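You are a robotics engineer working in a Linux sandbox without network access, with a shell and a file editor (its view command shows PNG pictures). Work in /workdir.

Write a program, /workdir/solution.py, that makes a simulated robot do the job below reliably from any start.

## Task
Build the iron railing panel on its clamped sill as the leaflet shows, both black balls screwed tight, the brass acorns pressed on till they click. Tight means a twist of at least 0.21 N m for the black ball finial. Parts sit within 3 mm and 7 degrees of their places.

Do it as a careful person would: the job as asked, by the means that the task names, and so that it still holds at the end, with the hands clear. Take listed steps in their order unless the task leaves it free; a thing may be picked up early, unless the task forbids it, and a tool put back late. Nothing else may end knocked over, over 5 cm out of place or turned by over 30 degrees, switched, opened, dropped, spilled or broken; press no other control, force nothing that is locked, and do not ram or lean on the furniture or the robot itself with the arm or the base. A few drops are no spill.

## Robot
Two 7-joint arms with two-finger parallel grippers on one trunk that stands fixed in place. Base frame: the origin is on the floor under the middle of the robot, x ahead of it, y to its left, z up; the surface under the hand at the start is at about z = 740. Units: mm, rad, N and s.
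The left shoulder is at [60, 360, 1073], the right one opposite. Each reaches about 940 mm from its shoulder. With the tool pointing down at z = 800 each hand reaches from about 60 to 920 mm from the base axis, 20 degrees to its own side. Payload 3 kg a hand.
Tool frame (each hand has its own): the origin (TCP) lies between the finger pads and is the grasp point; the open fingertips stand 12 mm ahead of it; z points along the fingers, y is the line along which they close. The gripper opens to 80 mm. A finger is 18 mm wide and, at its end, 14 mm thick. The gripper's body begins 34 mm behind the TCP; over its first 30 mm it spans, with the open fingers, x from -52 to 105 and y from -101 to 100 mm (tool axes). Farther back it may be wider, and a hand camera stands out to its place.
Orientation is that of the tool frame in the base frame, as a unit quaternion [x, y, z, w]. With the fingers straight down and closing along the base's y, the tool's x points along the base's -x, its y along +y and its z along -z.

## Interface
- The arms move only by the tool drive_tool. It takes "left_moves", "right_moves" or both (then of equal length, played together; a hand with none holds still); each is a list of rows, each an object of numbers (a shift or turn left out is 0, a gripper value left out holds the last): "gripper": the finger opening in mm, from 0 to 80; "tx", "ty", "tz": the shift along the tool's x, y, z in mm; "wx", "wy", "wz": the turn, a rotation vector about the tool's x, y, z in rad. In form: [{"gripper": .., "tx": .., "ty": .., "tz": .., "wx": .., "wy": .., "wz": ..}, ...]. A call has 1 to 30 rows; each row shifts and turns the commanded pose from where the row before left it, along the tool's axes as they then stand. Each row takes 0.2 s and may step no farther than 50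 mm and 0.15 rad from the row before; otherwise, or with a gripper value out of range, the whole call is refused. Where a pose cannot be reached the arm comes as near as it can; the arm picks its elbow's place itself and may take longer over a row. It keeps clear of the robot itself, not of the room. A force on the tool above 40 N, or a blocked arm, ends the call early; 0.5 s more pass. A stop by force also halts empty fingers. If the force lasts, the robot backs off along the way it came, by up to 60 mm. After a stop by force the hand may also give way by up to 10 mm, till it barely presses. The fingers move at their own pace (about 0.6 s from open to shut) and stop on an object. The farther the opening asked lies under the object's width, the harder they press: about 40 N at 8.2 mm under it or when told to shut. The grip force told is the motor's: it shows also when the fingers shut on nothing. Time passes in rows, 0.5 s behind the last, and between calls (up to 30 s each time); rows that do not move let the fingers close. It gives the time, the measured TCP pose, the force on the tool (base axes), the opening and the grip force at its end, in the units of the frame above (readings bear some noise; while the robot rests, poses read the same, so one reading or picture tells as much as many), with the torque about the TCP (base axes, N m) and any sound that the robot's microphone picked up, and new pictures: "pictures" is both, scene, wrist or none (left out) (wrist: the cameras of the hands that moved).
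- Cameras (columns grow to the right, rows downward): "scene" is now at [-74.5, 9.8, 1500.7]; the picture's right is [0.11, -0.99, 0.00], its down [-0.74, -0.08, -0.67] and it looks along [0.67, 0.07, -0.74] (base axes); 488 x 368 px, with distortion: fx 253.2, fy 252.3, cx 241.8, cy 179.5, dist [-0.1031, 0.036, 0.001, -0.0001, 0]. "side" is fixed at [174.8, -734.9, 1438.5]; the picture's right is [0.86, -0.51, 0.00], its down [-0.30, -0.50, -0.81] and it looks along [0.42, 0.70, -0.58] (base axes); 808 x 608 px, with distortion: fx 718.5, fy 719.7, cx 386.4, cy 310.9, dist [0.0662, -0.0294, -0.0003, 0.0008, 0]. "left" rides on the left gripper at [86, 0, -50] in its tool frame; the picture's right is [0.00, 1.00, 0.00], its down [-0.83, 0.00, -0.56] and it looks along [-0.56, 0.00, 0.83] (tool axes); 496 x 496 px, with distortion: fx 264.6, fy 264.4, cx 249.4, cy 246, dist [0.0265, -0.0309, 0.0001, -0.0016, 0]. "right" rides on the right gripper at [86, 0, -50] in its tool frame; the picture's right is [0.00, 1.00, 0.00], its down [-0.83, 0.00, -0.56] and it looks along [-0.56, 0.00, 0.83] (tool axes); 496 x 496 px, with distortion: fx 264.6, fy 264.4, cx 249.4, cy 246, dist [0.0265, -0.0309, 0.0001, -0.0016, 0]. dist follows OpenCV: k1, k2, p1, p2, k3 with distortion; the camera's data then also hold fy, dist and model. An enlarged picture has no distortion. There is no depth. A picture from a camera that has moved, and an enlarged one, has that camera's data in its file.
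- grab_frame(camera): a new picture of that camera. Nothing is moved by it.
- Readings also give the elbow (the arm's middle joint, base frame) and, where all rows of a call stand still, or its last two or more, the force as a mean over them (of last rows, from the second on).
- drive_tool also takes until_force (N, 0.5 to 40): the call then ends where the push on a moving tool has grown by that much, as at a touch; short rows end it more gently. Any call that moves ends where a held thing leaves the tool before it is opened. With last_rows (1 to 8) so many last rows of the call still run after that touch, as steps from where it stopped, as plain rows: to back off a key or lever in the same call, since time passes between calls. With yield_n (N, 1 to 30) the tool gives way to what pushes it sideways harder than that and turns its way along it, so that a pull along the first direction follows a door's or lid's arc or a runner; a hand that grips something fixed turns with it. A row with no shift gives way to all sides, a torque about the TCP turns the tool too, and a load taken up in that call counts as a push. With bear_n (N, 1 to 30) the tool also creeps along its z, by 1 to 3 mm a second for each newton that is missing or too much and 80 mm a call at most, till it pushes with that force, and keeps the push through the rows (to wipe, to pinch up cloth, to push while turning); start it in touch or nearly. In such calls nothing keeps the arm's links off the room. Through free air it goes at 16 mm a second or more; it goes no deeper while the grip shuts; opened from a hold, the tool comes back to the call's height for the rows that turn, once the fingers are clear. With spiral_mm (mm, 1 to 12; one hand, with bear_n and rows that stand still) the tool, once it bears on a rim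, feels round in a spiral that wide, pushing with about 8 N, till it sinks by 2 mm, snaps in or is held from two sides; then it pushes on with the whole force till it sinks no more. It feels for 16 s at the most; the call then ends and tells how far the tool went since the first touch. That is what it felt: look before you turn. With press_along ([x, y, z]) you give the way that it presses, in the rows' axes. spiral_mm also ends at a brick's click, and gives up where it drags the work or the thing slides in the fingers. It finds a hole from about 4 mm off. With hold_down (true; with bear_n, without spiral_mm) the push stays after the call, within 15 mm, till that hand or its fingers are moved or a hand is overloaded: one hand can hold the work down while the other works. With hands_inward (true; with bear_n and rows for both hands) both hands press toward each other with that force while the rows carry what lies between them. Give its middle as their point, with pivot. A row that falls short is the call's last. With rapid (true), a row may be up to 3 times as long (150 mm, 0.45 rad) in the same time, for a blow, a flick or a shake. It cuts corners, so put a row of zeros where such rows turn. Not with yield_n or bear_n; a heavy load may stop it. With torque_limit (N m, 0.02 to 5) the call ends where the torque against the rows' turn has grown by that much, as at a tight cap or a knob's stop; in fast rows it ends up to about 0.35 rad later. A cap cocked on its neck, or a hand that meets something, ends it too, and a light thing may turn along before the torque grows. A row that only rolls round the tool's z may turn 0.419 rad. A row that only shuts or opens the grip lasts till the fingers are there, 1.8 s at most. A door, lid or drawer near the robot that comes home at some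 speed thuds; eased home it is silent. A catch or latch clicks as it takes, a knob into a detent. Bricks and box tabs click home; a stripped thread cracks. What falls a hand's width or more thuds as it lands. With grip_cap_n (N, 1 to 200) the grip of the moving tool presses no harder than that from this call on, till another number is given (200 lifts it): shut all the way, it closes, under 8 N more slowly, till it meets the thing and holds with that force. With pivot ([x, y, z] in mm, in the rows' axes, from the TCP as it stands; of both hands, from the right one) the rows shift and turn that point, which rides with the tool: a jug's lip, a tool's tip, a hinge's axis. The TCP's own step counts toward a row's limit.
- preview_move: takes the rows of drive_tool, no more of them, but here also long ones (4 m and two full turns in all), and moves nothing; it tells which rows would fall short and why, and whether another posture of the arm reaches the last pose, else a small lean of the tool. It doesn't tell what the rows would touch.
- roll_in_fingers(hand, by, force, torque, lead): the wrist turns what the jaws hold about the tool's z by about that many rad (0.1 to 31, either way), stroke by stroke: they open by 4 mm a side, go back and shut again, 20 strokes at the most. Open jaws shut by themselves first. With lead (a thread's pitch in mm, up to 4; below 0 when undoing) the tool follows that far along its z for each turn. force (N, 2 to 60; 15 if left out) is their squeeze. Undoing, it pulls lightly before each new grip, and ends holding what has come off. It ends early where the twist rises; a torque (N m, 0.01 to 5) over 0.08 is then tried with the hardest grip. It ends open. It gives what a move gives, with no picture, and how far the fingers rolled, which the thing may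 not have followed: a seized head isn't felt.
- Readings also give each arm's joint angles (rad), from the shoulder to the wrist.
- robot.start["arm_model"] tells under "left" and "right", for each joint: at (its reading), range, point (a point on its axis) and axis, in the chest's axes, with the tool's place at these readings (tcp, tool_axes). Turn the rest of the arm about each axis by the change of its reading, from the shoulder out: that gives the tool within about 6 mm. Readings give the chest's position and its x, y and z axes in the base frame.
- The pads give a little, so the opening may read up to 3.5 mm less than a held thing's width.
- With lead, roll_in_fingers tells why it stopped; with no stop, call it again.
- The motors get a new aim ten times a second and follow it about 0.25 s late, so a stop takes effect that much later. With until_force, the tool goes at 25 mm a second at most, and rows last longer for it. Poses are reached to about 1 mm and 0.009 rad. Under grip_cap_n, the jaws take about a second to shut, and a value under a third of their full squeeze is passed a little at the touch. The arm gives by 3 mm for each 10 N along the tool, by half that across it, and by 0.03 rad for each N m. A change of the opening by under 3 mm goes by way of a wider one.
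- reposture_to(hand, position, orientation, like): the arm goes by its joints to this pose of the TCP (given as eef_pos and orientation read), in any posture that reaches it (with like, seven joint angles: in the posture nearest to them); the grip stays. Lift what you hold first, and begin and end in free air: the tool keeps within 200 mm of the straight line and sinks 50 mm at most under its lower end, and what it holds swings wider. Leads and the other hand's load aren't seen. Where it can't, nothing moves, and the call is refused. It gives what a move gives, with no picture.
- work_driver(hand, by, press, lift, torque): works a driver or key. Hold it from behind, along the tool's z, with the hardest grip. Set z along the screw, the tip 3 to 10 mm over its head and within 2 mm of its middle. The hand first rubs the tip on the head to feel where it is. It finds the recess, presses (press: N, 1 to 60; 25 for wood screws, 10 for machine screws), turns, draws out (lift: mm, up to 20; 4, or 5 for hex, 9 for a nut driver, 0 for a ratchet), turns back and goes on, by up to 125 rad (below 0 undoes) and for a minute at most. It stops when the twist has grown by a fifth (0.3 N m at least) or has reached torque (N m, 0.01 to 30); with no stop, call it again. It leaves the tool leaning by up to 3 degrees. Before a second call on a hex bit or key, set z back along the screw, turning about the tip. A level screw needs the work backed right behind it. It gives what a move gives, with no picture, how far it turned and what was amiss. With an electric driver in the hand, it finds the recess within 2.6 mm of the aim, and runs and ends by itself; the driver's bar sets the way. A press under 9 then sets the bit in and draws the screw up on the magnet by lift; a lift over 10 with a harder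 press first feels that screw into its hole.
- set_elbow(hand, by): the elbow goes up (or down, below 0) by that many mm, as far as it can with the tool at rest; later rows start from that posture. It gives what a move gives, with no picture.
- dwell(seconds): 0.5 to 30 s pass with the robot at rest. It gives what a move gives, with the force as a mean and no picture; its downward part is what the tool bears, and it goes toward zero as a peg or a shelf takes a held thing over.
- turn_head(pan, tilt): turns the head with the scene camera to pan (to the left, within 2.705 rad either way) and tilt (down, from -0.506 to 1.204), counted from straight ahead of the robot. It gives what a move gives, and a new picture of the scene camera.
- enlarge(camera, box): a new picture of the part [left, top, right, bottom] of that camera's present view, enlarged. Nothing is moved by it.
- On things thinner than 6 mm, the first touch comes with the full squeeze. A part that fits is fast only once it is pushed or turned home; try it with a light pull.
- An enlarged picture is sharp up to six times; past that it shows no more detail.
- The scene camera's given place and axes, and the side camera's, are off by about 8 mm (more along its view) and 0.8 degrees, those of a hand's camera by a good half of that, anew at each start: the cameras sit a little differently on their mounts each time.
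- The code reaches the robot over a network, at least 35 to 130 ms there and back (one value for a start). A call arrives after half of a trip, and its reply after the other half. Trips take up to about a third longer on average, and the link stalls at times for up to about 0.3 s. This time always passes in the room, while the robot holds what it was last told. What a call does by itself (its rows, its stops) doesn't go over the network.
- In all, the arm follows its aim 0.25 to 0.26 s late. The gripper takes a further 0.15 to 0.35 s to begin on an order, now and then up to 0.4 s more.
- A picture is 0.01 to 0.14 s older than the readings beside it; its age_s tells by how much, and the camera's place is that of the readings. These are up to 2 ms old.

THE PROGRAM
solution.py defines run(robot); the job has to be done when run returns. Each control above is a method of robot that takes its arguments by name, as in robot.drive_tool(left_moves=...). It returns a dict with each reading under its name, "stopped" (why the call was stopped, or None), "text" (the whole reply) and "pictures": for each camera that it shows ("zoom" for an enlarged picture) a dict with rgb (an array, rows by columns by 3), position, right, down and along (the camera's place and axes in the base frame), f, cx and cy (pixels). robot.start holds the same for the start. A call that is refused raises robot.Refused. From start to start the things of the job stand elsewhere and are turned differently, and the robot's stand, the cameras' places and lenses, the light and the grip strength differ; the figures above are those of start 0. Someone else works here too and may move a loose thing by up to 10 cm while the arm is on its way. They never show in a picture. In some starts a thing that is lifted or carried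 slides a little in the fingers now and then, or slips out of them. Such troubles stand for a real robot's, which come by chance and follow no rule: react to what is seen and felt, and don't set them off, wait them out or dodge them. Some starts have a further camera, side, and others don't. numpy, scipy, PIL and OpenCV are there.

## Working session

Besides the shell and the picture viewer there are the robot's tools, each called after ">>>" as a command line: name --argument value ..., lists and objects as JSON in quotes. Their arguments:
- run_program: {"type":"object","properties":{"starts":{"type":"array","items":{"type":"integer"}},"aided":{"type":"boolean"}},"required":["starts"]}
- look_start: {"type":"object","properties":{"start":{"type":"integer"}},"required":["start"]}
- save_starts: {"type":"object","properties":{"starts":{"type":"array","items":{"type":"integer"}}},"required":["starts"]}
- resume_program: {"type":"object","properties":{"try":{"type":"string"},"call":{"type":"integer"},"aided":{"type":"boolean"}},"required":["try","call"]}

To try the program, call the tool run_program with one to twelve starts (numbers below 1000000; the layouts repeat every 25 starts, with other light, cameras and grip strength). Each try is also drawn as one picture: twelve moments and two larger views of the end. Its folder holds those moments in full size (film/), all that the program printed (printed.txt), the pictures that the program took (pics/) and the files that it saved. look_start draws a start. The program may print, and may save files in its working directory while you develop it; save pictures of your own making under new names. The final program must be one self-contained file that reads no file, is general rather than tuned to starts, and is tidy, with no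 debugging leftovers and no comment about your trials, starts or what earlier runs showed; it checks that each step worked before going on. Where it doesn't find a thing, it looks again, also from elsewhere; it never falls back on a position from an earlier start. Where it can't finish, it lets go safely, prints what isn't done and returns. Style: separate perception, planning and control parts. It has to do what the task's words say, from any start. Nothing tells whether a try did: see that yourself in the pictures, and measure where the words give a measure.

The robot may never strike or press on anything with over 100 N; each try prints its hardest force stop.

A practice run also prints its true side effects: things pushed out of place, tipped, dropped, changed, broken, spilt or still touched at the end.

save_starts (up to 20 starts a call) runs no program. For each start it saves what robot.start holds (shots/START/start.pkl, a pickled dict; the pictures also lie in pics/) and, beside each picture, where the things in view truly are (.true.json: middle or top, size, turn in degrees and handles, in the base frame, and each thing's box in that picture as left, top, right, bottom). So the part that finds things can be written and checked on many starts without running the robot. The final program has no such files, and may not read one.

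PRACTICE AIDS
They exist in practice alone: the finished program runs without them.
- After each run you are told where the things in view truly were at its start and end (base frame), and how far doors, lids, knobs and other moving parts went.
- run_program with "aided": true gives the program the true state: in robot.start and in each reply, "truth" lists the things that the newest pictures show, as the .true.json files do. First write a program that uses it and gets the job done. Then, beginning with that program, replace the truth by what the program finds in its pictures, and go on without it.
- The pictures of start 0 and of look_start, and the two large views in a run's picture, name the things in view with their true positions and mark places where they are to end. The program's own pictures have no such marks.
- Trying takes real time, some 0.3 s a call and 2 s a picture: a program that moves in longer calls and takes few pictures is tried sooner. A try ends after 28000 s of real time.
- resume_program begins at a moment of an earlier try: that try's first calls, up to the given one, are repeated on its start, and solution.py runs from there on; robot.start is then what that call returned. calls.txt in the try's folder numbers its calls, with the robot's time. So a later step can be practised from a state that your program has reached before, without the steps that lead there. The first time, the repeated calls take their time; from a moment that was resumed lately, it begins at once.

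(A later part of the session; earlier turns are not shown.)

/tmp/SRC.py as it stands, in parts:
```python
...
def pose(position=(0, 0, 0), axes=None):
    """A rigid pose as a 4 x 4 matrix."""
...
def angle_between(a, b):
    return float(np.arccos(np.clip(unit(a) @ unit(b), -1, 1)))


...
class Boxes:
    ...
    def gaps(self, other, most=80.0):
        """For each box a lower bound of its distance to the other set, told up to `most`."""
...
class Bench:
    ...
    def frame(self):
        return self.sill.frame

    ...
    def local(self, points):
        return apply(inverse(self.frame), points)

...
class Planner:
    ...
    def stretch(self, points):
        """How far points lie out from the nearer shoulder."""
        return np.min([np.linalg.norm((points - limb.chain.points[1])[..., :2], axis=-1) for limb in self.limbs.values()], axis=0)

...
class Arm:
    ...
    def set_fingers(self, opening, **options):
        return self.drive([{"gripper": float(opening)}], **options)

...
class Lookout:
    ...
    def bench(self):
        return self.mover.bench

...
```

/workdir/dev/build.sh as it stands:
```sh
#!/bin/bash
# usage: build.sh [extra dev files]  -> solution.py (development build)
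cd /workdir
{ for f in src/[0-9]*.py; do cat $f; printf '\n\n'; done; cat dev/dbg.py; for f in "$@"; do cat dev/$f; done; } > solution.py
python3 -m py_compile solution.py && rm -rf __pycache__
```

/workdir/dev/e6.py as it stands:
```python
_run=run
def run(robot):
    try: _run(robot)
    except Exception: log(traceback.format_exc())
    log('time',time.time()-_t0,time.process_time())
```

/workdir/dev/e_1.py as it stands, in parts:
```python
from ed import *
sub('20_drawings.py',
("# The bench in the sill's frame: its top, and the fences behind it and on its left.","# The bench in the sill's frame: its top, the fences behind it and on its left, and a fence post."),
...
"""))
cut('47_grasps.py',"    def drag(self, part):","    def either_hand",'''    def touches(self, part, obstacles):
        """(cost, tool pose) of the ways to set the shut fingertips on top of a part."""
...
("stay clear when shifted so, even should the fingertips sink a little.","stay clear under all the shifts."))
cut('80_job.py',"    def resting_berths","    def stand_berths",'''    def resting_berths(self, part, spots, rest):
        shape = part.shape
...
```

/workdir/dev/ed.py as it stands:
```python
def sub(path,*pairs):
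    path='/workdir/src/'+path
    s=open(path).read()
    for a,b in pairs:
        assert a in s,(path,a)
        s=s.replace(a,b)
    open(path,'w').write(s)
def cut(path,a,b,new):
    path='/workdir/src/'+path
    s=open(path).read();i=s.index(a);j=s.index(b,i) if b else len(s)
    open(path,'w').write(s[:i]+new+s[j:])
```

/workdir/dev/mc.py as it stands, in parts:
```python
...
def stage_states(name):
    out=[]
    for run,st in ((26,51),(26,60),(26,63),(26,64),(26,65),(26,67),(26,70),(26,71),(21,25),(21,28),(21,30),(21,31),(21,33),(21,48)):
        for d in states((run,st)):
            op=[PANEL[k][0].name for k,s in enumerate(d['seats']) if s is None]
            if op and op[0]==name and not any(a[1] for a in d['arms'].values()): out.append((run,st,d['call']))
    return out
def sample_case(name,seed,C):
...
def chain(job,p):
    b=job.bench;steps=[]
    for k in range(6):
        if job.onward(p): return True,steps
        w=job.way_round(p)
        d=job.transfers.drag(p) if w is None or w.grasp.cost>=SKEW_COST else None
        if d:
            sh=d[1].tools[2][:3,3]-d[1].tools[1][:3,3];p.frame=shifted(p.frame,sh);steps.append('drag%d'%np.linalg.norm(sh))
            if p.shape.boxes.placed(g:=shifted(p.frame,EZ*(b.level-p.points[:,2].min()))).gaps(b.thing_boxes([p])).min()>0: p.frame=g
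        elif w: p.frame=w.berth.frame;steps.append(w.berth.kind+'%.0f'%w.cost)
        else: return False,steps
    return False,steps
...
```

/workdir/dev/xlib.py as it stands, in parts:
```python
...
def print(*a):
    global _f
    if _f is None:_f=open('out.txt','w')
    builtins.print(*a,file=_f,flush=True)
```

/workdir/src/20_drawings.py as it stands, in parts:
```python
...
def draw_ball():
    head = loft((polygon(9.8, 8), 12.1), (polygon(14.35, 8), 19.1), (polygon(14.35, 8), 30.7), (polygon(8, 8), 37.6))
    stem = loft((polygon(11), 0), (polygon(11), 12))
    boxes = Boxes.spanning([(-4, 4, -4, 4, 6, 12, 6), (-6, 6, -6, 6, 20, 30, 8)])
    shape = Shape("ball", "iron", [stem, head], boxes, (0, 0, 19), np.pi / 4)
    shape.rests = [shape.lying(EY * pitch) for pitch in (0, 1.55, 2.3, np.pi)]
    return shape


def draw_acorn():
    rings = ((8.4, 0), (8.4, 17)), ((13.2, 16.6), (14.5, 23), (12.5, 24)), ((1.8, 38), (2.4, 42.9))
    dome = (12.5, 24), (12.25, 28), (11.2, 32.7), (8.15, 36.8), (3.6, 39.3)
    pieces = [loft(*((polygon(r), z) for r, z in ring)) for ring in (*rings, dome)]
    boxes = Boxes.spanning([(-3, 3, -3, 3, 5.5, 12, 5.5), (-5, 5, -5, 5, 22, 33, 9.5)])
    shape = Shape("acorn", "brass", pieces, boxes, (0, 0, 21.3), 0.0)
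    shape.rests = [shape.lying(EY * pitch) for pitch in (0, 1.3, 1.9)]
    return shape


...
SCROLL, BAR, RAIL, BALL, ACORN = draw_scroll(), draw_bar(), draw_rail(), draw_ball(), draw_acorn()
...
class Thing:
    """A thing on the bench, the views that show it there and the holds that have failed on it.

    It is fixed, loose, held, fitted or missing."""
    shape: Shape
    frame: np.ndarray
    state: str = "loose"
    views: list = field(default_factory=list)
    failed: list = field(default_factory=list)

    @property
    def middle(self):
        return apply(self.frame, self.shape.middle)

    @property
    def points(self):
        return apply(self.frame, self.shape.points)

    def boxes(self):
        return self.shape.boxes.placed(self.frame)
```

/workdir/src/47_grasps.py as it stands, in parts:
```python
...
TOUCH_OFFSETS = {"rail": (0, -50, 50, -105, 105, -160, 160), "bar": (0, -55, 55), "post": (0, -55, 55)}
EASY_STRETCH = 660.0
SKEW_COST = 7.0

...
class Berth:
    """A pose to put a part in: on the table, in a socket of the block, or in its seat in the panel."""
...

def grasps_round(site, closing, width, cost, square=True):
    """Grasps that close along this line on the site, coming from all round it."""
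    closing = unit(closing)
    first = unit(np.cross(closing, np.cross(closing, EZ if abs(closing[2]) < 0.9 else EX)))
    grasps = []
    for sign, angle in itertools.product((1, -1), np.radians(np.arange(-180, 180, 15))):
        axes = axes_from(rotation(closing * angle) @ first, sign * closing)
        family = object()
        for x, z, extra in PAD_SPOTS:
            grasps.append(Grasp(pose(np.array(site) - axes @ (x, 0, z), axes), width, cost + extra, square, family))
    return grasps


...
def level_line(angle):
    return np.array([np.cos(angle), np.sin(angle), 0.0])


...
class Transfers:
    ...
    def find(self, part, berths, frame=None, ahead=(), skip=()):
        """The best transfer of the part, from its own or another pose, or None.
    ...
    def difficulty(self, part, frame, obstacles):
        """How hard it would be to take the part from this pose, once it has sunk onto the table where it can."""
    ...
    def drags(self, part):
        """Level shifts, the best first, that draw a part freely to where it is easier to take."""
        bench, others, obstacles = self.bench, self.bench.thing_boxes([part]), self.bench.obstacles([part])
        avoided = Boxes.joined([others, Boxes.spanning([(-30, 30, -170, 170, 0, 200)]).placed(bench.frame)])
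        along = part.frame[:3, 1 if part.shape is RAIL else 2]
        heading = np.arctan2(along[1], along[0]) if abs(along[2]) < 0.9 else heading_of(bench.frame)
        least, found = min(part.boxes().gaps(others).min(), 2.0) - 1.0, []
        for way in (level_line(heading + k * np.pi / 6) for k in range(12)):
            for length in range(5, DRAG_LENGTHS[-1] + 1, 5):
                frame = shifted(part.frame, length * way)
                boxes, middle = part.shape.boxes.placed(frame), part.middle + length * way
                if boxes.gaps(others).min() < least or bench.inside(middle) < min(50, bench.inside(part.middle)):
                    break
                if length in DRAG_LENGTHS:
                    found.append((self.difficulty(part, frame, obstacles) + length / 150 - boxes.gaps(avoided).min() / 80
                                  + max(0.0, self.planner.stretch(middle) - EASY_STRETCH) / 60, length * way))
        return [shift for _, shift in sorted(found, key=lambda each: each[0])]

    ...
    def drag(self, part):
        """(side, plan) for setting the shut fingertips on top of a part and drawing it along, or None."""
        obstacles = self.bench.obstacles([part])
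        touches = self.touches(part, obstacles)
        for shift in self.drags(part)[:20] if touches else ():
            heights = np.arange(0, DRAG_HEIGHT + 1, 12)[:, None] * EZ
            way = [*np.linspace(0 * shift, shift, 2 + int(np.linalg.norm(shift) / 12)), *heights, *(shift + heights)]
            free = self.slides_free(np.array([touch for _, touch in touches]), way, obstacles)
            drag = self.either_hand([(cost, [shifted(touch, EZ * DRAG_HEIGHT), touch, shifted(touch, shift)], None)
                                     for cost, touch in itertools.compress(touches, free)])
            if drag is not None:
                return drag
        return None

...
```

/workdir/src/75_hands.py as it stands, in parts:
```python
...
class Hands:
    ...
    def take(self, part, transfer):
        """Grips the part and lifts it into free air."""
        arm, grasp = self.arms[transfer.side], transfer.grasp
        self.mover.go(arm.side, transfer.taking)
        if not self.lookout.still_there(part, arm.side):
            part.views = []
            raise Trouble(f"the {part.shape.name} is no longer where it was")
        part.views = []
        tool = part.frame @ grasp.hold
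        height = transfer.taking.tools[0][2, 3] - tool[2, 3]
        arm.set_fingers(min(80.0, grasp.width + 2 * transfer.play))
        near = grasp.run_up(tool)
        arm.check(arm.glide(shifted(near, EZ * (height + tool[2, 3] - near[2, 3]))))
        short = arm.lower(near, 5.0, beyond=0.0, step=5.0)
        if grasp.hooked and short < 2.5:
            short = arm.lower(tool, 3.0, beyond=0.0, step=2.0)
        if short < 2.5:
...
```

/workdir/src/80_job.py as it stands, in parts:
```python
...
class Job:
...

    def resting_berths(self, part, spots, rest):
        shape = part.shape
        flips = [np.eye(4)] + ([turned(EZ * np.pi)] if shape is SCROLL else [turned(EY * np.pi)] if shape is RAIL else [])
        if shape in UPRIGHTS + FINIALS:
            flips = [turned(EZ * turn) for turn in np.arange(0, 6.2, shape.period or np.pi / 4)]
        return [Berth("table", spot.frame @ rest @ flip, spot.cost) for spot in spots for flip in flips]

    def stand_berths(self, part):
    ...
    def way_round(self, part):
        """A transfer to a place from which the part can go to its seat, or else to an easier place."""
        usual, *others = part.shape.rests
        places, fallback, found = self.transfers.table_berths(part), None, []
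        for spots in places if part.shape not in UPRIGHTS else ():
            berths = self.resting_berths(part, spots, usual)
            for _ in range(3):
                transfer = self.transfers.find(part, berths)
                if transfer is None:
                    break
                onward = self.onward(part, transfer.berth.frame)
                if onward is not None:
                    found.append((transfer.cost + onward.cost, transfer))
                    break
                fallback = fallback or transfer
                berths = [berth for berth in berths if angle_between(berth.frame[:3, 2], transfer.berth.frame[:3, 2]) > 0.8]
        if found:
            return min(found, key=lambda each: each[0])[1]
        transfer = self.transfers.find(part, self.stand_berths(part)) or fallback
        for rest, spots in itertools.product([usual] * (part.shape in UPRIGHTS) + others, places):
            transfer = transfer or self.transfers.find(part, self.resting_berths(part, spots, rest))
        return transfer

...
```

```bash
cd /workdir/dev; cat > e_2.py <<'E'
from ed import *
sub('80_job.py',
("""            transfer = transfer or self.transfers.find(part, self.resting_berths(part, spots, rest))
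""","""            transfer = transfer or self.transfers.find(part, turned_from(self.resting_berths(part, spots, rest), part.frame))
"""),
("""                berths = [berth for berth in berths if angle_between(berth.frame[:3, 2], transfer.berth.frame[:3, 2]) > 0.8]
""","""                berths = turned_from(berths, transfer.berth.frame)
"""),
("""        return [Berth("table", spot.frame @ rest @ flip, spot.cost) for spot in spots for flip in flips]
""","""        return [Berth("table", spot.frame @ rest @ flip, spot.cost + (shape is not SCROLL) * (spot.frame @ rest)[0, 2])
                for spot in spots for flip in flips]
"""),
("""    def resting_berths(self, part, spots, rest):
""","""    def resting_berths(self, part, spots, rest):
        \"\"\"Places to lay the part at these spots; one that is to be stood up had best lie with its top toward the robot.\"\"\"
"""))
sub('47_grasps.py',
("""def grasps_round(""",'''def turned_from(berths, frame):
    """Those of the berths in which a part would point another way than in this pose."""
    return [berth for berth in berths if angle_between(berth.frame[:3, 2], frame[:3, 2]) > 0.8]


def grasps_round('''),
("for way in (level_line(heading + k * np.pi / 6) for k in range(12)):","for way in (level_line(heading + k * np.pi / 12) for k in range(24)):"),
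("""                    found.append((self.difficulty(part, frame, obstacles) + length / 150 - boxes.gaps(avoided).min() / 80
                                  + max(0.0, self.planner.stretch(middle) - EASY_STRETCH) / 60, length * way))
""","""                    ahead, aside, _ = bench.local(middle)
                    remoteness = max(0.0, self.planner.stretch(middle) - EASY_STRETCH) + (ahead > 0) * max(0.0, ALLEY - abs(aside))
                    found.append((self.difficulty(part, frame, obstacles) + length / 150 + remoteness / 60
                                  - boxes.gaps(avoided).min() / 80, length * way))
"""),
("EASY_STRETCH = 660.0\n","EASY_STRETCH, ALLEY = 660.0, 280.0\n"),
("self.drags(part)[:20] if touches","self.drags(part)[:60] if touches"))
E
python3 e_2.py; cat > mc2.py <<'E'
from mc import *
for a in sys.argv[1:]:
    name,seeds=a.split(':');C=stage_states(name)
    for seed in map(int,seeds.split(',')):
        t0=time.time();job,p,key=sample_case(name,seed,C);m=job.bench.local(p.middle);ax=p.frame[:3,1 if p.shape is RAIL else 2]
        good,steps=chain(job,p)
        print(name,seed,'ok' if good else 'FAIL',m.round(),ax.round(1),steps,'->',job.bench.local(p.middle).round(),'%.0f s'%(time.time()-t0),flush=True)
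E
(python3 mc2.py ball:2,5,8,10,18,26,31,36,44,45,57 > /tmp/mc1.txt 2>&1 &) ; timeout 570 python3 mc2.py post:20 rail:6,8,17,48,49 acorn:0,26,56; cat /tmp/mc1.txt
```

```text
post 20 ok [ 88. -35.   8.] [-0.5  0.9  0. ] ['drag120', 'drag120', 'drag50'] -> [ 132. -281.    8.] 5 s
rail 6 FAIL [ 85. -80.   4.] [-0.2 -1.   0. ] ['drag25', 'drag25', 'drag25', 'drag25', 'drag25', 'drag25'] -> [114. -60.   4.] 40 s
rail 8 FAIL [ 61. -83.   4.] [ 0. -1.  0.] ['drag120', 'drag25', 'drag24', 'drag24', 'drag24', 'drag24'] -> [120.  46.   4.] 49 s
rail 17 ok [ 74. -21.   4.] [-0.2  1.   0. ] ['drag119', 'drag49'] -> [123. 141.   4.] 15 s
rail 48 FAIL [113.  45.   4.] [ 0.2 -1.   0. ] ['drag24', 'drag24', 'drag24', 'drag24', 'drag24', 'drag25'] -> [117.  -4.   4.] 56 s
rail 49 FAIL [ 85. -81.   4.] [-0.2 -1.   0. ] ['drag25', 'drag25', 'drag25', 'drag25', 'drag25', 'drag25'] -> [ 83. -87.   4.] 27 s
acorn 0 FAIL [143.  47.  14.] [ 0.8 -0.5 -0.3] [] -> [143.  47.  14.] 8 s
acorn 26 ok [81. 94. 14.] [-0.7 -0.6 -0.3] ['drag120', 'table3', 'table2'] -> [160. 275.  14.] 11 s
acorn 56 ok [125.  99.  14.] [-0.1  0.9 -0.3] ['drag229'] -> [167. 325.  14.] 13 s
ball 2 ok [ 54. -99.  18.] [-0.5 -0.5 -0.7] ['drag120', 'table5', 'table1', 'table4'] -> [-140. -275.   19.] 13 s
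ball 5 ok [  42. -231.   19.] [-0.  0. -1.] ['table2', 'table0', 'table3'] -> [ 135. -475.   19.] 8 s
ball 8 ok [  63. -173.   18.] [-0.1  0.7 -0.7] ['drag50', 'table2', 'table5'] -> [-140. -275.   19.] 8 s
ball 10 ok [ -55. -154.   19.] [ 0.  0. -1.] ['table3', 'table2', 'table1', 'table5'] -> [-140. -275.   19.] 10 s
ball 18 ok [ -68. -451.   19.] [-0. -0. -1.] ['table0', 'table0', 'table4'] -> [ -90. -475.   19.] 9 s
ball 26 ok [81. 94. 19.] [-0. -0. -1.] ['drag170', 'table2', 'table1', 'table9'] -> [ -18. -335.   47.] 10 s
ball 31 FAIL [ 131. -313.   13.] [0.7 0.7 0. ] ['drag79', 'table1', 'table2', 'table1', 'table2', 'table1'] -> [ 185. -375.   13.] 11 s
ball 36 ok [-190.  -43.   19.] [-0.  0. -1.] ['table2', 'table1', 'table4'] -> [  61. -335.   47.] 8 s
ball 44 ok [-71.  78.  18.] [ 0.7  0.3 -0.7] ['table3', 'table2', 'table5'] -> [-165.  250.   19.] 9 s
ball 45 FAIL [ 80. -99.  18.] [-0.2 -0.7 -0.7] ['drag25', 'drag25', 'drag25', 'drag25', 'drag25', 'drag25'] -> [ 80. -99.  18.] 20 s
ball 57 ok [109. -70.  18.] [ 0.3  0.7 -0.7] ['table6', 'table2', 'table4'] -> [ -20. -335.   47.] 5 s
```

```bash
cd /workdir/dev; cat > e_3.py <<'E'
from ed import *
sub('20_drawings.py',
("for pitch in (0, 1.55, 2.3, np.pi)]","for pitch in (0, 0.27, 1.55, 2.3, np.pi)]"),
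("for pitch in (0, 1.3, 1.9)]","for pitch in (0, 0.18, 1.3, 1.9)]"),
("""    failed: list = field(default_factory=list)
""","""    failed: list = field(default_factory=list)
    trail: list = field(default_factory=list)
"""),
("A thing on the bench, the views that show it there and the holds that have failed on it.","A thing on the bench, the views that show it there, the holds that failed on it and the spots it was dragged from."))
sub('47_grasps.py',
("""                    found.append((self.difficulty(part, frame, obstacles) + length / 150 + remoteness / 60
                                  - boxes.gaps(avoided).min() / 80, length * way))
""","""                    returns = sum(max(0.0, 1 - np.linalg.norm(middle - spot) / 50) for spot in part.trail)
                    found.append((self.difficulty(part, frame, obstacles) + length / 150 + remoteness / 60 + 3 * returns
                                  - boxes.gaps(avoided).min() / 80, length * way))
"""))
sub('75_hands.py',
("""        part.views = []
        arm.set_fingers(0)
""","""        part.views = []
        part.trail.append(part.middle)
        arm.set_fingers(0)
"""))
E
python3 e_3.py; sed -i 's/for k in range(6):/for k in range(12):/; s/sh=d\[1\].tools/p.trail.append(p.middle);sh=d[1].tools/; s/elif w: p.frame=w.berth.frame;/elif w: p.frame=w.berth.frame if not(p.shape in FINIALS and w.berth.frame[2,2]>.9) else pose(w.berth.frame[:3,3]*(1,1,0)+EZ*(b.level+(28 if w.berth.frame[2,3]>b.level+20 else 0)));/' mc.py
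(python3 mc2.py ball:2,5,8,10,18,26,31,36,44,45,57 acorn:26,20,27,45 > /tmp/mc1.txt 2>&1 &) ; timeout 570 python3 mc2.py rail:6,8,48,49 ; cat /tmp/mc1.txt
```

```text
rail 6 ok [ 85. -80.   4.] [-0.2 -1.   0. ] ['drag25', 'drag25', 'drag230', 'drag170'] -> [107. 333.   4.] 26 s
rail 8 ok [ 61. -83.   4.] [ 0. -1.  0.] ['drag120', 'drag25', 'drag80', 'drag79'] -> [100. 193.   4.] 28 s
rail 48 ok [113.  45.   4.] [ 0.2 -1.   0. ] ['drag24', 'drag25', 'drag80', 'drag24', 'drag25', 'drag24', 'drag25', 'drag170', 'table11'] -> [ 210. -500.    4.] 58 s
rail 49 ok [ 85. -81.   4.] [-0.2 -1.   0. ] ['drag25', 'drag50', 'drag25', 'drag80', 'drag80', 'drag50', 'drag230'] -> [147. 400.   4.] 33 s
ball 2 ok [ -29. -180.   27.] [ 0.1 -0.2  1. ] ['table3'] -> [-140. -275.   19.] 3 s
ball 5 ok [  42. -231.   19.] [-0.  0. -1.] ['table2', 'table0', 'table3'] -> [ 135. -475.   19.] 10 s
ball 8 ok [  63. -173.   13.] [-0.1  1.   0. ] ['drag50', 'table4', 'table5'] -> [-140. -275.   19.] 16 s
ball 10 ok [ -55. -154.   19.] [ 0.  0. -1.] ['table3', 'table2', 'table6'] -> [-145. -275.   19.] 9 s
ball 18 ok [ -68. -451.   19.] [-0. -0. -1.] ['table0', 'table0', 'table4'] -> [ -90. -475.   19.] 11 s
ball 26 ok [81. 94. 18.] [-0.6 -0.5 -0.7] ['drag120', 'table2', 'table1', 'table4'] -> [160. 275.  19.] 13 s
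ball 31 ok [ 131. -313.   21.] [0.2 0.2 1. ] ['table2'] -> [ 135. -475.   19.] 4 s
ball 36 ok [-190.  -43.   19.] [-0.  0. -1.] ['table2', 'table1', 'table4'] -> [  61. -335.   47.] 9 s
ball 44 ok [-71.  78.  18.] [ 0.7  0.3 -0.7] ['table3', 'table2', 'table5'] -> [-165.  250.   19.] 11 s
ball 45 ok [ 80. -99.  13.] [-0.3 -0.9  0. ] ['drag25', 'drag24', 'table5', 'table4'] -> [  22. -378.   47.] 16 s
ball 57 ok [109. -70.  18.] [ 0.3  0.7 -0.7] ['table6', 'table2', 'table4'] -> [ -20. -335.   47.] 6 s
acorn 26 ok [81. 94. 14.] [-0.7 -0.6 -0.3] ['drag120', 'table3', 'table2'] -> [160. 275.  14.] 13 s
acorn 20 ok [98. 10. 21.] [0. 0. 1.] ['drag170'] -> [  98. -160.   21.] 10 s
acorn 27 ok [ 68. -78.  22.] [ 0.1 -0.1  1. ] ['drag229'] -> [ 127. -300.   22.] 12 s
```

```bash
cd /workdir; dev/build.sh e6.py; python3 -m pyflakes solution.py 2>&1 | head; rm -rf /tmp/src_034; cp -r src /tmp/src_034; du -sh runs; df -h /workdir | tail -1
```

```text
python3.13: No module named pyflakes
526M	runs
/dev/vda        252G  2.8G   79G   4% /
```

>>> run_program --starts '[79,82,86,87,93,69,597,99,596,590,585,506]'

```text
start 79: the program ran to its end; ended at 1728 s after 890 calls; force stops 0; side effects: none; picture: runs/034_start79/film.png
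truly, at the start (base frame, mm): twisted bar middle [605.0, 315.0, 835.0], turned -90.0 degrees; twisted bar middle [605.0, 255.0, 835.0], turned -90.0 degrees; twisted bar middle [605.0, 195.0, 835.0], turned -90.0 degrees; plain end post middle [505.0, 285.0, 834.0], turned -90.0 degrees; plain end post middle [505.0, 225.0, 834.0], turned -90.0 degrees; heart scroll middle [528.0, -223.0, 767.0], turned 68.0 degrees; heart scroll middle [471.0, -354.0, 748.0], turned -129.0 degrees; heart scroll middle [371.0, -271.0, 748.0], turned -177.0 degrees; heart scroll middle [683.0, -308.0, 748.0], turned 9.0 degrees; punched top rail middle [406.0, 2.0, 755.0], turned -94.0 degrees; black ball finial middle [645.0, 51.0, 759.0], turned -9.0 degrees; black ball finial middle [404.0, 333.0, 759.0], turned 57.0 degrees; brass acorn finial middle [517.0, -28.0, 761.0], turned -33.0 degrees; brass acorn finial middle [432.0, -517.0, 761.0], turned -34.0 degrees; brass acorn finial middle [473.0, -448.0, 761.0], turned -5.0 degrees; leaflet middle [862.0, -161.0, 873.0], turned -91.0 degrees
truly, at the end (base frame, mm): twisted bar middle [565.0, -5.0, 836.0], turned -90.0 degrees; twisted bar middle [565.0, -80.0, 836.0], turned -91.0 degrees; twisted bar middle [565.0, -155.0, 836.0], turned -90.0 degrees; plain end post middle [565.0, -229.0, 835.0], turned 180.0 degrees; plain end post middle [566.0, 69.0, 835.0], turned -90.0 degrees; heart scroll middle [565.0, -43.0, 793.0], turned 90.0 degrees; heart scroll middle [565.0, -193.0, 793.0], turned -90.0 degrees; heart scroll middle [565.0, -117.0, 793.0], turned -90.0 degrees; heart scroll middle [565.0, 33.0, 793.0], turned 90.0 degrees; punched top rail middle [565.0, -80.0, 908.0], turned -90.0 degrees; black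 ball finial middle [566.0, 69.0, 931.0], turned -38.0 degrees; black ball finial middle [566.0, -229.0, 931.0], turned 6.0 degrees; brass acorn finial middle [565.0, -156.0, 934.0], turned -55.0 degrees; brass acorn finial middle [565.0, -6.0, 934.0], turned 168.0 degrees; brass acorn finial middle [564.0, -80.0, 934.0], turned -163.0 degrees
The panel is built.

start 82: the program ran to its end; ended at 1680 s after 869 calls; force stops 0; side effects: none; picture: runs/034_start82/film.png
truly, at the start (base frame, mm): twisted bar middle [605.0, 365.0, 835.0], turned -90.0 degrees; twisted bar middle [605.0, 305.0, 835.0], turned -90.0 degrees; twisted bar middle [605.0, 245.0, 835.0], turned -90.0 degrees; plain end post middle [505.0, 335.0, 834.0], turned -90.0 degrees; plain end post middle [505.0, 275.0, 834.0], turned -90.0 degrees; heart scroll middle [551.0, -528.0, 748.0], turned -55.0 degrees; heart scroll middle [389.0, -412.0, 748.0], turned 131.0 degrees; heart scroll middle [699.0, -193.0, 748.0], turned -151.0 degrees; heart scroll middle [506.0, -129.0, 750.0], turned 141.0 degrees; punched top rail middle [425.0, -30.0, 756.0], turned -90.0 degrees; black ball finial middle [660.0, 350.0, 759.0], turned -38.0 degrees; black ball finial middle [482.0, 134.0, 759.0], turned -38.0 degrees; brass acorn finial middle [615.0, -100.0, 761.0], turned 113.0 degrees; brass acorn finial middle [492.0, -27.0, 761.0], turned -125.0 degrees; brass acorn finial middle [731.0, -427.0, 761.0], turned -128.0 degrees; leaflet middle [886.0, 33.0, 873.0], turned -82.0 degrees
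truly, at the end (base frame, mm): twisted bar middle [566.0, 45.0, 836.0], turned -90.0 degrees; twisted bar middle [565.0, -31.0, 836.0], turned -90.0 degrees; twisted bar middle [565.0, -105.0, 836.0], turned -90.0 degrees; plain end post middle [566.0, 119.0, 835.0], turned -90.0 degrees; plain end post middle [566.0, -180.0, 835.0], turned -90.0 degrees; heart scroll middle [565.0, 82.0, 793.0], turned 90.0 degrees; heart scroll middle [565.0, 8.0, 793.0], turned -90.0 degrees; heart scroll middle [565.0, -142.0, 793.0], turned -90.0 degrees; heart scroll middle [565.0, -67.0, 793.0], turned -90.0 degrees; punched top rail middle [566.0, -30.0, 908.0], turned -90.0 degrees; black ball finial middle [567.0, 119.0, 931.0], turned -88.0 degrees; black ball finial middle [567.0, -180.0, 931.0], turned -42.0 degrees; brass acorn finial middle [565.0, -105.0, 934.0], turned 90.0 degrees; brass acorn finial middle [565.0, -31.0, 934.0], turned -148.0 degrees; brass acorn finial middle [566.0, 46.0, 934.0], turned 75.0 degrees
Setback: the fingers did not close on the ball as they should.
The panel is built.

start 86: the program ran to its end; ended at 1696 s after 867 calls; force stops 0; side effects: none; picture: runs/034_start86/film.png
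truly, at the start (base frame, mm): twisted bar middle [605.0, 415.0, 835.0], turned -90.0 degrees; twisted bar middle [605.0, 355.0, 835.0], turned -90.0 degrees; twisted bar middle [605.0, 295.0, 835.0], turned -90.0 degrees; plain end post middle [505.0, 385.0, 834.0], turned -90.0 degrees; plain end post middle [505.0, 325.0, 834.0], turned -90.0 degrees; heart scroll middle [490.0, -464.0, 748.0], turned -160.0 degrees; heart scroll middle [696.0, -122.0, 748.0], turned -78.0 degrees; heart scroll middle [702.0, -230.0, 748.0], turned 67.0 degrees; heart scroll middle [467.0, -276.0, 748.0], turned -167.0 degrees; punched top rail middle [468.0, 27.0, 744.0], turned -90.0 degrees; black ball finial middle [394.0, 76.0, 759.0], turned 141.0 degrees; black ball finial middle [646.0, 117.0, 759.0], turned 69.0 degrees; brass acorn finial middle [713.0, -13.0, 761.0], turned -51.0 degrees; brass acorn finial middle [396.0, -185.0, 761.0], turned 65.0 degrees; brass acorn finial middle [573.0, -473.0, 761.0], turned 37.0 degrees; leaflet middle [876.0, 105.0, 873.0], turned -83.0 degrees
truly, at the end (base frame, mm): twisted bar middle [565.0, 94.0, 836.0], turned -90.0 degrees; twisted bar middle [565.0, 19.0, 836.0], turned -91.0 degrees; twisted bar middle [565.0, -55.0, 836.0], turned -90.0 degrees; plain end post middle [565.0, -130.0, 835.0], turned -91.0 degrees; plain end post middle [565.0, 170.0, 835.0], turned -90.0 degrees; heart scroll middle [565.0, -17.0, 793.0], turned 90.0 degrees; heart scroll middle [565.0, -93.0, 793.0], turned -90.0 degrees; heart scroll middle [565.0, 133.0, 793.0], turned 90.0 degrees; heart scroll middle [565.0, 57.0, 793.0], turned -90.0 degrees; punched top rail middle [565.0, 19.0, 908.0], turned -90.0 degrees; black ball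 finial middle [565.0, -130.0, 931.0], turned 96.0 degrees; black ball finial middle [565.0, 170.0, 931.0], turned 94.0 degrees; brass acorn finial middle [565.0, -55.0, 934.0], turned -74.0 degrees; brass acorn finial middle [565.0, 19.0, 934.0], turned 43.0 degrees; brass acorn finial middle [565.0, 94.0, 934.0], turned 38.0 degrees
The panel is built.

start 87: the program ran to its end; ended at 1686 s after 871 calls; force stops 1, the hardest at 40 N; side effects: none; picture: runs/034_start87/film.png
truly, at the start (base frame, mm): twisted bar middle [655.0, 465.0, 835.0], turned -90.0 degrees; twisted bar middle [655.0, 405.0, 835.0], turned -90.0 degrees; twisted bar middle [655.0, 345.0, 835.0], turned -90.0 degrees; plain end post middle [555.0, 435.0, 834.0], turned -90.0 degrees; plain end post middle [555.0, 375.0, 834.0], turned -90.0 degrees; heart scroll middle [796.0, -248.0, 748.0], turned 20.0 degrees; heart scroll middle [677.0, -25.0, 750.0], turned -99.0 degrees; heart scroll middle [483.0, -448.0, 748.0], turned -59.0 degrees; heart scroll middle [400.0, -121.0, 748.0], turned 94.0 degrees; punched top rail middle [477.0, 177.0, 756.0], turned -91.0 degrees; black ball finial middle [423.0, 212.0, 759.0], turned 135.0 degrees; black ball finial middle [690.0, 583.0, 759.0], turned 170.0 degrees; brass acorn finial middle [623.0, -429.0, 761.0], turned 46.0 degrees; brass acorn finial middle [741.0, -116.0, 761.0], turned -152.0 degrees; brass acorn finial middle [567.0, -423.0, 761.0], turned 86.0 degrees
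truly, at the end (base frame, mm): twisted bar middle [615.0, 145.0, 836.0], turned -90.0 degrees; twisted bar middle [615.0, 70.0, 836.0], turned -90.0 degrees; twisted bar middle [615.0, -5.0, 836.0], turned -90.0 degrees; plain end post middle [616.0, 220.0, 835.0], turned -91.0 degrees; plain end post middle [616.0, -80.0, 835.0], turned -91.0 degrees; heart scroll middle [615.0, 108.0, 793.0], turned 90.0 degrees; heart scroll middle [615.0, 32.0, 793.0], turned 90.0 degrees; heart scroll middle [615.0, 183.0, 793.0], turned 90.0 degrees; heart scroll middle [615.0, -42.0, 793.0], turned -90.0 degrees; punched top rail middle [616.0, 69.0, 908.0], turned -90.0 degrees; black ball finial middle [616.0, -80.0, 931.0], turned 91.0 degrees; black ball finial middle [616.0, 220.0, 931.0], turned -176.0 degrees; brass acorn finial middle [615.0, 145.0, 934.0], turned -112.0 degrees; brass acorn finial middle [616.0, -5.0, 934.0], turned -174.0 degrees; brass acorn finial middle [615.0, 70.0, 934.0], turned -71.0 degrees
Setback: the fingers did not close on the rail as they should.
Setback: the fingers did not close on the rail as they should.
The panel is built.

start 93: the program ran to its end; ended at 1673 s after 876 calls; force stops 0; side effects: none; picture: runs/034_start93/film.png
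truly, at the start (base frame, mm): twisted bar middle [605.0, 515.0, 835.0], turned -90.0 degrees; twisted bar middle [605.0, 455.0, 835.0], turned -90.0 degrees; twisted bar middle [605.0, 395.0, 835.0], turned -90.0 degrees; plain end post middle [505.0, 485.0, 834.0], turned -90.0 degrees; plain end post middle [505.0, 425.0, 834.0], turned -90.0 degrees; heart scroll middle [666.0, 1.0, 748.0], turned 16.0 degrees; heart scroll middle [732.0, -175.0, 748.0], turned -53.0 degrees; heart scroll middle [709.0, -362.0, 748.0], turned -53.0 degrees; heart scroll middle [485.0, -335.0, 748.0], turned 56.0 degrees; punched top rail middle [476.0, 162.0, 744.0], turned -85.0 degrees; black ball finial middle [634.0, 207.0, 759.0], turned 137.0 degrees; black ball finial middle [705.0, 434.0, 759.0], turned -152.0 degrees; brass acorn finial middle [387.0, -365.0, 761.0], turned 133.0 degrees; brass acorn finial middle [413.0, 93.0, 761.0], turned -171.0 degrees; brass acorn finial middle [475.0, -198.0, 761.0], turned -66.0 degrees
truly, at the end (base frame, mm): twisted bar middle [565.0, 195.0, 836.0], turned -90.0 degrees; twisted bar middle [565.0, 119.0, 836.0], turned -90.0 degrees; twisted bar middle [565.0, 45.0, 836.0], turned -90.0 degrees; plain end post middle [566.0, 270.0, 835.0], turned -91.0 degrees; plain end post middle [565.0, -30.0, 835.0], turned -91.0 degrees; heart scroll middle [565.0, 7.0, 793.0], turned -89.0 degrees; heart scroll middle [565.0, 233.0, 793.0], turned 90.0 degrees; heart scroll middle [565.0, 158.0, 793.0], turned 90.0 degrees; heart scroll middle [565.0, 83.0, 793.0], turned 90.0 degrees; punched top rail middle [564.0, 121.0, 908.0], turned -90.0 degrees; black ball finial middle [566.0, 270.0, 931.0], turned 140.0 degrees;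 black ball finial middle [565.0, -30.0, 931.0], turned -175.0 degrees; brass acorn finial middle [565.0, 194.0, 934.0], turned 134.0 degrees; brass acorn finial middle [565.0, 45.0, 934.0], turned 166.0 degrees; brass acorn finial middle [565.0, 119.0, 934.0], turned -88.0 degrees
Setback: the rail is no longer where it was.
Setback: the scroll is no longer where it was.
The panel is built.

start 69: the program ran to its end; ended at 1713 s after 894 calls; force stops 0; side effects: none; picture: runs/034_start69/film.png
truly, at the start (base frame, mm): twisted bar middle [605.0, 365.0, 835.0], turned -90.0 degrees; twisted bar middle [605.0, 305.0, 835.0], turned -90.0 degrees; twisted bar middle [605.0, 245.0, 835.0], turned -90.0 degrees; plain end post middle [505.0, 335.0, 834.0], turned -90.0 degrees; plain end post middle [505.0, 275.0, 834.0], turned -90.0 degrees; heart scroll middle [427.0, -470.0, 748.0], turned 22.0 degrees; heart scroll middle [765.0, -334.0, 748.0], turned -103.0 degrees; heart scroll middle [431.0, -423.0, 748.0], turned 50.0 degrees; heart scroll middle [730.0, -462.0, 748.0], turned 156.0 degrees; punched top rail middle [479.0, -117.0, 744.0], turned -93.0 degrees; black ball finial middle [631.0, 3.0, 759.0], turned 178.0 degrees; black ball finial middle [644.0, 447.0, 759.0], turned 142.0 degrees; brass acorn finial middle [657.0, -103.0, 761.0], turned -160.0 degrees; brass acorn finial middle [531.0, -502.0, 761.0], turned -103.0 degrees; brass acorn finial middle [695.0, -200.0, 761.0], turned 147.0 degrees; leaflet middle [849.0, -26.0, 873.0], turned -93.0 degrees
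truly, at the end (base frame, mm): twisted bar middle [565.0, 45.0, 836.0], turned -90.0 degrees; twisted bar middle [565.0, -30.0, 836.0], turned -90.0 degrees; twisted bar middle [565.0, -105.0, 836.0], turned -90.0 degrees; plain end post middle [566.0, 120.0, 835.0], turned -89.0 degrees; plain end post middle [565.0, -180.0, 835.0], turned -89.0 degrees; heart scroll middle [565.0, 7.0, 793.0], turned 90.0 degrees; heart scroll middle [565.0, -142.0, 793.0], turned 90.0 degrees; heart scroll middle [565.0, -68.0, 793.0], turned 90.0 degrees; heart scroll middle [565.0, 82.0, 793.0], turned 90.0 degrees; punched top rail middle [566.0, -31.0, 908.0], turned -90.0 degrees; black ball finial middle [565.0, -180.0, 931.0], turned -132.0 degrees; black ball finial middle [566.0, 120.0, 931.0], turned 140.0 degrees; brass acorn finial middle [565.0, 45.0, 934.0], turned 43.0 degrees; brass acorn finial middle [565.0, -30.0, 934.0], turned 103.0 degrees; brass acorn finial middle [565.0, -105.0, 934.0], turned 125.0 degrees
Setback: the scroll cannot be put in as it is held.
Setback: the scroll has slipped in the right hand.
The panel is built.

start 597: the program ran to its end; ended at 1038 s after 724 calls; force stops 0; side effects: none; picture: runs/034_start597/film.png
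truly, at the start (base frame, mm): twisted bar middle [505.0, 265.0, 835.0], turned -90.0 degrees; twisted bar middle [505.0, 205.0, 835.0], turned -90.0 degrees; twisted bar middle [505.0, 145.0, 835.0], turned -90.0 degrees; plain end post middle [405.0, 235.0, 834.0], turned -90.0 degrees; plain end post middle [405.0, 175.0, 834.0], turned -90.0 degrees; heart scroll middle [534.0, -610.0, 748.0], turned -146.0 degrees; heart scroll middle [409.0, -286.0, 750.0], turned 180.0 degrees; heart scroll middle [575.0, -242.0, 748.0], turned -110.0 degrees; heart scroll middle [339.0, -592.0, 748.0], turned -128.0 degrees; punched top rail middle [298.0, -96.0, 756.0], turned -93.0 degrees; black ball finial middle [364.0, 218.0, 759.0], turned -14.0 degrees; black ball finial middle [292.0, 247.0, 759.0], turned 126.0 degrees; brass acorn finial middle [569.0, -333.0, 761.0], turned 70.0 degrees; brass acorn finial middle [366.0, -125.0, 761.0], turned -92.0 degrees; brass acorn finial middle [646.0, -424.0, 761.0], turned 55.0 degrees; leaflet middle [740.0, -61.0, 873.0], turned -90.0 degrees
truly, at the end (base frame, mm): twisted bar middle [505.0, 265.0, 835.0], turned -90.0 degrees; twisted bar middle [505.0, 205.0, 835.0], turned -90.0 degrees; twisted bar middle [465.0, -206.0, 836.0], turned -90.0 degrees; plain end post middle [405.0, 235.0, 834.0], turned -90.0 degrees; plain end post middle [405.0, 175.0, 834.0], turned -90.0 degrees; heart scroll middle [464.0, -167.0, 793.0], turned 90.0 degrees; heart scroll middle [465.0, -92.0, 793.0], turned 90.0 degrees; heart scroll middle [465.0, -17.0, 793.0], turned 89.0 degrees; heart scroll middle [465.0, -242.0, 793.0], turned 90.0 degrees; punched top rail middle [298.0, -96.0, 756.0], turned -93.0 degrees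; black ball finial middle [364.0, 218.0, 759.0], turned -14.0 degrees; black ball finial middle [292.0, 247.0, 759.0], turned 126.0 degrees; brass acorn finial middle [569.0, -333.0, 761.0], turned 70.0 degrees; brass acorn finial middle [366.0, -125.0, 761.0], turned -92.0 degrees; brass acorn finial middle [646.0, -424.0, 761.0], turned 55.0 degrees
Setback: a bar was not found.
Setback: a bar was not found.
Setback: a bar was not found.
Setback: a bar was not found.
Setback: a bar was not found.
Setback: a bar was not found.
Setback: a bar was not found.
Setback: a bar was not found.
Setback: a bar was not found.
Setback: a bar was not found.
Setback: a bar was not found.
Not done: 2 x bar, 2 x post, 1 x rail, 2 x ball, 3 x acorn not fitted.

start 99: the program ran to its end; ended at 1754 s after 936 calls; force stops 0; side effects: none; picture: runs/034_start99/film.png
truly, at the start (base frame, mm): twisted bar middle [555.0, 315.0, 835.0], turned -90.0 degrees; twisted bar middle [555.0, 255.0, 835.0], turned -90.0 degrees; twisted bar middle [555.0, 195.0, 835.0], turned -90.0 degrees; plain end post middle [455.0, 285.0, 834.0], turned -90.0 degrees; plain end post middle [455.0, 225.0, 834.0], turned -90.0 degrees; heart scroll middle [313.0, -196.0, 748.0], turned -176.0 degrees; heart scroll middle [649.0, -108.0, 748.0], turned -171.0 degrees; heart scroll middle [385.0, -594.0, 748.0], turned 152.0 degrees; heart scroll middle [372.0, -395.0, 748.0], turned 13.0 degrees; punched top rail middle [382.0, -115.0, 756.0], turned -93.0 degrees; black ball finial middle [302.0, -26.0, 759.0], turned -88.0 degrees; black ball finial middle [655.0, 124.0, 759.0], turned -67.0 degrees; brass acorn finial middle [455.0, -274.0, 761.0], turned -148.0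 degrees; brass acorn finial middle [492.0, -560.0, 761.0], turned -170.0 degrees; brass acorn finial middle [601.0, -248.0, 761.0], turned -81.0 degrees; leaflet middle [828.0, -170.0, 873.0], turned -93.0 degrees
truly, at the end (base frame, mm): twisted bar middle [515.0, -5.0, 836.0], turned -90.0 degrees; twisted bar middle [515.0, -80.0, 836.0], turned -91.0 degrees; twisted bar middle [516.0, -155.0, 836.0], turned -90.0 degrees; plain end post middle [516.0, 70.0, 835.0], turned -90.0 degrees; plain end post middle [516.0, -230.0, 835.0], turned -90.0 degrees; heart scroll middle [515.0, -192.0, 793.0], turned -90.0 degrees; heart scroll middle [515.0, -118.0, 793.0], turned -90.0 degrees; heart scroll middle [515.0, 33.0, 793.0], turned 90.0 degrees; heart scroll middle [515.0, -42.0, 793.0], turned -90.0 degrees; punched top rail middle [516.0, -80.0, 908.0], turned -90.0 degrees; black ball finial middle [516.0, -230.0, 931.0], turned -134.0 degrees; black ball finial middle [516.0, 70.0, 931.0], turned -43.0 degrees; brass acorn finial middle [516.0, -155.0, 934.0], turned -171.0 degrees; brass acorn finial middle [515.0, -5.0, 934.0], turned -81.0 degrees; brass acorn finial middle [515.0, -80.0, 934.0], turned 139.0 degrees
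Setback: the acorn has slipped in the right hand.
Setback: the ball has slipped in the left hand.
Setback: the acorn could not be made out in the fingers.
The panel is built.

start 596: the program ran to its end; ended at 1777 s after 918 calls; force stops 0; side effects: none; picture: runs/034_start596/film.png
truly, at the start (base frame, mm): twisted bar middle [555.0, 465.0, 835.0], turned -90.0 degrees; twisted bar middle [555.0, 405.0, 835.0], turned -90.0 degrees; twisted bar middle [555.0, 345.0, 835.0], turned -90.0 degrees; plain end post middle [455.0, 435.0, 834.0], turned -90.0 degrees; plain end post middle [455.0, 375.0, 834.0], turned -90.0 degrees; heart scroll middle [570.0, 81.0, 750.0], turned 176.0 degrees; heart scroll middle [371.0, -228.0, 748.0], turned -23.0 degrees; heart scroll middle [555.0, -89.0, 755.0], turned 23.0 degrees; heart scroll middle [455.0, -26.0, 750.0], turned 4.0 degrees; punched top rail middle [386.0, 39.0, 756.0], turned -88.0 degrees; black ball finial middle [333.0, 296.0, 759.0], turned -125.0 degrees; black ball finial middle [432.0, 563.0, 759.0], turned 147.0 degrees; brass acorn finial middle [385.0, -398.0, 761.0], turned -123.0 degrees; brass acorn finial middle [337.0, -86.0, 761.0], turned 83.0 degrees; brass acorn finial middle [454.0, -168.0, 761.0], turned 163.0 degrees; leaflet middle [783.0, -23.0, 873.0], turned -103.0 degrees
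truly, at the end (base frame, mm): twisted bar middle [515.0, 146.0, 836.0], turned -90.0 degrees; twisted bar middle [515.0, 70.0, 836.0], turned -90.0 degrees; twisted bar middle [515.0, -5.0, 836.0], turned -90.0 degrees; plain end post middle [516.0, 220.0, 835.0], turned -90.0 degrees; plain end post middle [516.0, -80.0, 835.0], turned -90.0 degrees; heart scroll middle [515.0, -43.0, 793.0], turned -90.0 degrees; heart scroll middle [515.0, 182.0, 793.0], turned -89.0 degrees; heart scroll middle [515.0, 107.0, 793.0], turned -90.0 degrees; heart scroll middle [515.0, 32.0, 793.0], turned 90.0 degrees; punched top rail middle [515.0, 70.0, 908.0], turned -90.0 degrees; black ball finial middle [516.0, -80.0, 931.0], turned -88.0 degrees; black ball finial middle [516.0, 220.0, 931.0], turned 137.0 degrees; brass acorn finial middle [515.0, 146.0, 934.0], turned -33.0 degrees; brass acorn finial middle [515.0, 70.0, 934.0], turned 106.0 degrees; brass acorn finial middle [515.0, -5.0, 934.0], turned 140.0 degrees
The panel is built.

start 590: the program ran to its end; ended at 1693 s after 874 calls; force stops 0; side effects: none; picture: runs/034_start590/film.png
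truly, at the start (base frame, mm): twisted bar middle [555.0, 365.0, 835.0], turned -90.0 degrees; twisted bar middle [555.0, 305.0, 835.0], turned -90.0 degrees; twisted bar middle [555.0, 245.0, 835.0], turned -90.0 degrees; plain end post middle [455.0, 335.0, 834.0], turned -90.0 degrees; plain end post middle [455.0, 275.0, 834.0], turned -90.0 degrees; heart scroll middle [671.0, -186.0, 748.0], turned -179.0 degrees; heart scroll middle [433.0, -294.0, 748.0], turned 151.0 degrees; heart scroll middle [618.0, -32.0, 748.0], turned -19.0 degrees; heart scroll middle [499.0, -479.0, 749.0], turned 123.0 degrees; punched top rail middle [392.0, -28.0, 756.0], turned -91.0 degrees; black ball finial middle [353.0, 300.0, 759.0], turned -11.0 degrees; black ball finial middle [368.0, 426.0, 759.0], turned -1.0 degrees; brass acorn finial middle [624.0, -488.0, 761.0], turned -9.0 degrees; brass acorn finial middle [647.0, -300.0, 761.0], turned -64.0 degrees; brass acorn finial middle [340.0, -85.0, 761.0], turned 141.0 degrees; leaflet middle [833.0, 26.0, 873.0], turned -92.0 degrees
truly, at the end (base frame, mm): twisted bar middle [515.0, 45.0, 836.0], turned -90.0 degrees; twisted bar middle [515.0, -30.0, 836.0], turned -90.0 degrees; twisted bar middle [515.0, -105.0, 836.0], turned -90.0 degrees; plain end post middle [515.0, 120.0, 835.0], turned -90.0 degrees; plain end post middle [515.0, -180.0, 835.0], turned -90.0 degrees; heart scroll middle [515.0, -143.0, 793.0], turned -90.0 degrees; heart scroll middle [515.0, 8.0, 793.0], turned 90.0 degrees; heart scroll middle [515.0, 82.0, 793.0], turned -90.0 degrees; heart scroll middle [515.0, -68.0, 793.0], turned -90.0 degrees; punched top rail middle [514.0, -29.0, 908.0], turned -90.0 degrees; black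 ball finial middle [515.0, -180.0, 931.0], turned 92.0 degrees; black ball finial middle [515.0, 120.0, 931.0], turned 93.0 degrees; brass acorn finial middle [515.0, 45.0, 934.0], turned 58.0 degrees; brass acorn finial middle [515.0, -30.0, 934.0], turned 139.0 degrees; brass acorn finial middle [515.0, -106.0, 934.0], turned 163.0 degrees
The panel is built.

start 585: the program ran to its end; ended at 1751 s after 890 calls; force stops 0; side effects: none; picture: runs/034_start585/film.png
truly, at the start (base frame, mm): twisted bar middle [555.0, 415.0, 835.0], turned -90.0 degrees; twisted bar middle [555.0, 355.0, 835.0], turned -90.0 degrees; twisted bar middle [555.0, 295.0, 835.0], turned -90.0 degrees; plain end post middle [455.0, 385.0, 834.0], turned -90.0 degrees; plain end post middle [455.0, 325.0, 834.0], turned -90.0 degrees; heart scroll middle [576.0, -109.0, 750.0], turned -127.0 degrees; heart scroll middle [422.0, -281.0, 748.0], turned -12.0 degrees; heart scroll middle [332.0, 35.0, 748.0], turned -5.0 degrees; heart scroll middle [313.0, -283.0, 748.0], turned -51.0 degrees; punched top rail middle [412.0, 50.0, 753.0], turned -93.0 degrees; black ball finial middle [468.0, 124.0, 759.0], turned 55.0 degrees; black ball finial middle [662.0, 73.0, 759.0], turned -97.0 degrees; brass acorn finial middle [666.0, -167.0, 761.0], turned 153.0 degrees; brass acorn finial middle [470.0, -486.0, 761.0], turned -135.0 degrees; brass acorn finial middle [311.0, -110.0, 761.0], turned -89.0 degrees; leaflet middle [822.0, -48.0, 873.0], turned -85.0 degrees
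truly, at the end (base frame, mm): twisted bar middle [515.0, 95.0, 836.0], turned -90.0 degrees; twisted bar middle [515.0, 19.0, 836.0], turned -90.0 degrees; twisted bar middle [515.0, -55.0, 836.0], turned -90.0 degrees; plain end post middle [515.0, 169.0, 835.0], turned -90.0 degrees; plain end post middle [514.0, -130.0, 835.0], turned -90.0 degrees; heart scroll middle [515.0, 58.0, 793.0], turned 90.0 degrees; heart scroll middle [515.0, -93.0, 793.0], turned -90.0 degrees; heart scroll middle [515.0, 132.0, 793.0], turned -90.0 degrees; heart scroll middle [515.0, -18.0, 793.0], turned -90.0 degrees; punched top rail middle [515.0, 19.0, 908.0], turned -90.0 degrees; black ball finial middle [515.0, 169.0, 931.0], turned 140.0 degrees; black ball finial middle [514.0, -130.0, 931.0], turned -131.0 degrees; brass acorn finial middle [515.0, -55.0, 934.0], turned 130.0 degrees; brass acorn finial middle [515.0, 95.0, 934.0], turned -135.0 degrees; brass acorn finial middle [515.0, 19.0, 934.0], turned -111.0 degrees
The panel is built.

start 506: the program ran to its end; ended at 1594 s after 818 calls; force stops 0; side effects: none; picture: runs/034_start506/film.png
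truly, at the start (base frame, mm): twisted bar middle [605.0, 415.0, 835.0], turned -90.0 degrees; twisted bar middle [605.0, 355.0, 835.0], turned -90.0 degrees; twisted bar middle [605.0, 295.0, 835.0], turned -90.0 degrees; plain end post middle [505.0, 385.0, 834.0], turned -90.0 degrees; plain end post middle [505.0, 325.0, 834.0], turned -90.0 degrees; heart scroll middle [499.0, -10.0, 748.0], turned -8.0 degrees; heart scroll middle [472.0, -214.0, 748.0], turned -100.0 degrees; heart scroll middle [480.0, -388.0, 748.0], turned 138.0 degrees; heart scroll middle [459.0, -482.0, 748.0], turned 53.0 degrees; punched top rail middle [425.0, 20.0, 756.0], turned -90.0 degrees; black ball finial middle [621.0, 115.0, 759.0], turned 129.0 degrees; black ball finial middle [474.0, 140.0, 759.0], turned 175.0 degrees; brass acorn finial middle [365.0, 68.0, 761.0], turned 8.0 degrees; brass acorn finial middle [514.0, -74.0, 761.0], turned -119.0 degrees; brass acorn finial middle [371.0, -84.0, 761.0], turned 123.0 degrees; leaflet middle [842.0, -79.0, 873.0], turned -83.0 degrees
truly, at the end (base frame, mm): twisted bar middle [565.0, 94.0, 836.0], turned -90.0 degrees; twisted bar middle [565.0, 20.0, 836.0], turned -91.0 degrees; twisted bar middle [565.0, -55.0, 836.0], turned -90.0 degrees; plain end post middle [565.0, 170.0, 835.0], turned -91.0 degrees; plain end post middle [565.0, -130.0, 835.0], turned -91.0 degrees; heart scroll middle [565.0, -17.0, 793.0], turned 90.0 degrees; heart scroll middle [565.0, -93.0, 793.0], turned 90.0 degrees; heart scroll middle [565.0, 58.0, 793.0], turned 90.0 degrees; heart scroll middle [565.0, 132.0, 793.0], turned 90.0 degrees; punched top rail middle [565.0, 20.0, 908.0], turned -90.0 degrees; black ball finial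 middle [566.0, 170.0, 931.0], turned 137.0 degrees; black ball finial middle [565.0, -130.0, 931.0], turned 139.0 degrees; brass acorn finial middle [565.0, 94.0, 934.0], turned 9.0 degrees; brass acorn finial middle [565.0, -55.0, 934.0], turned -142.0 degrees; brass acorn finial middle [565.0, 20.0, 934.0], turned 100.0 degrees
The panel is built.
```

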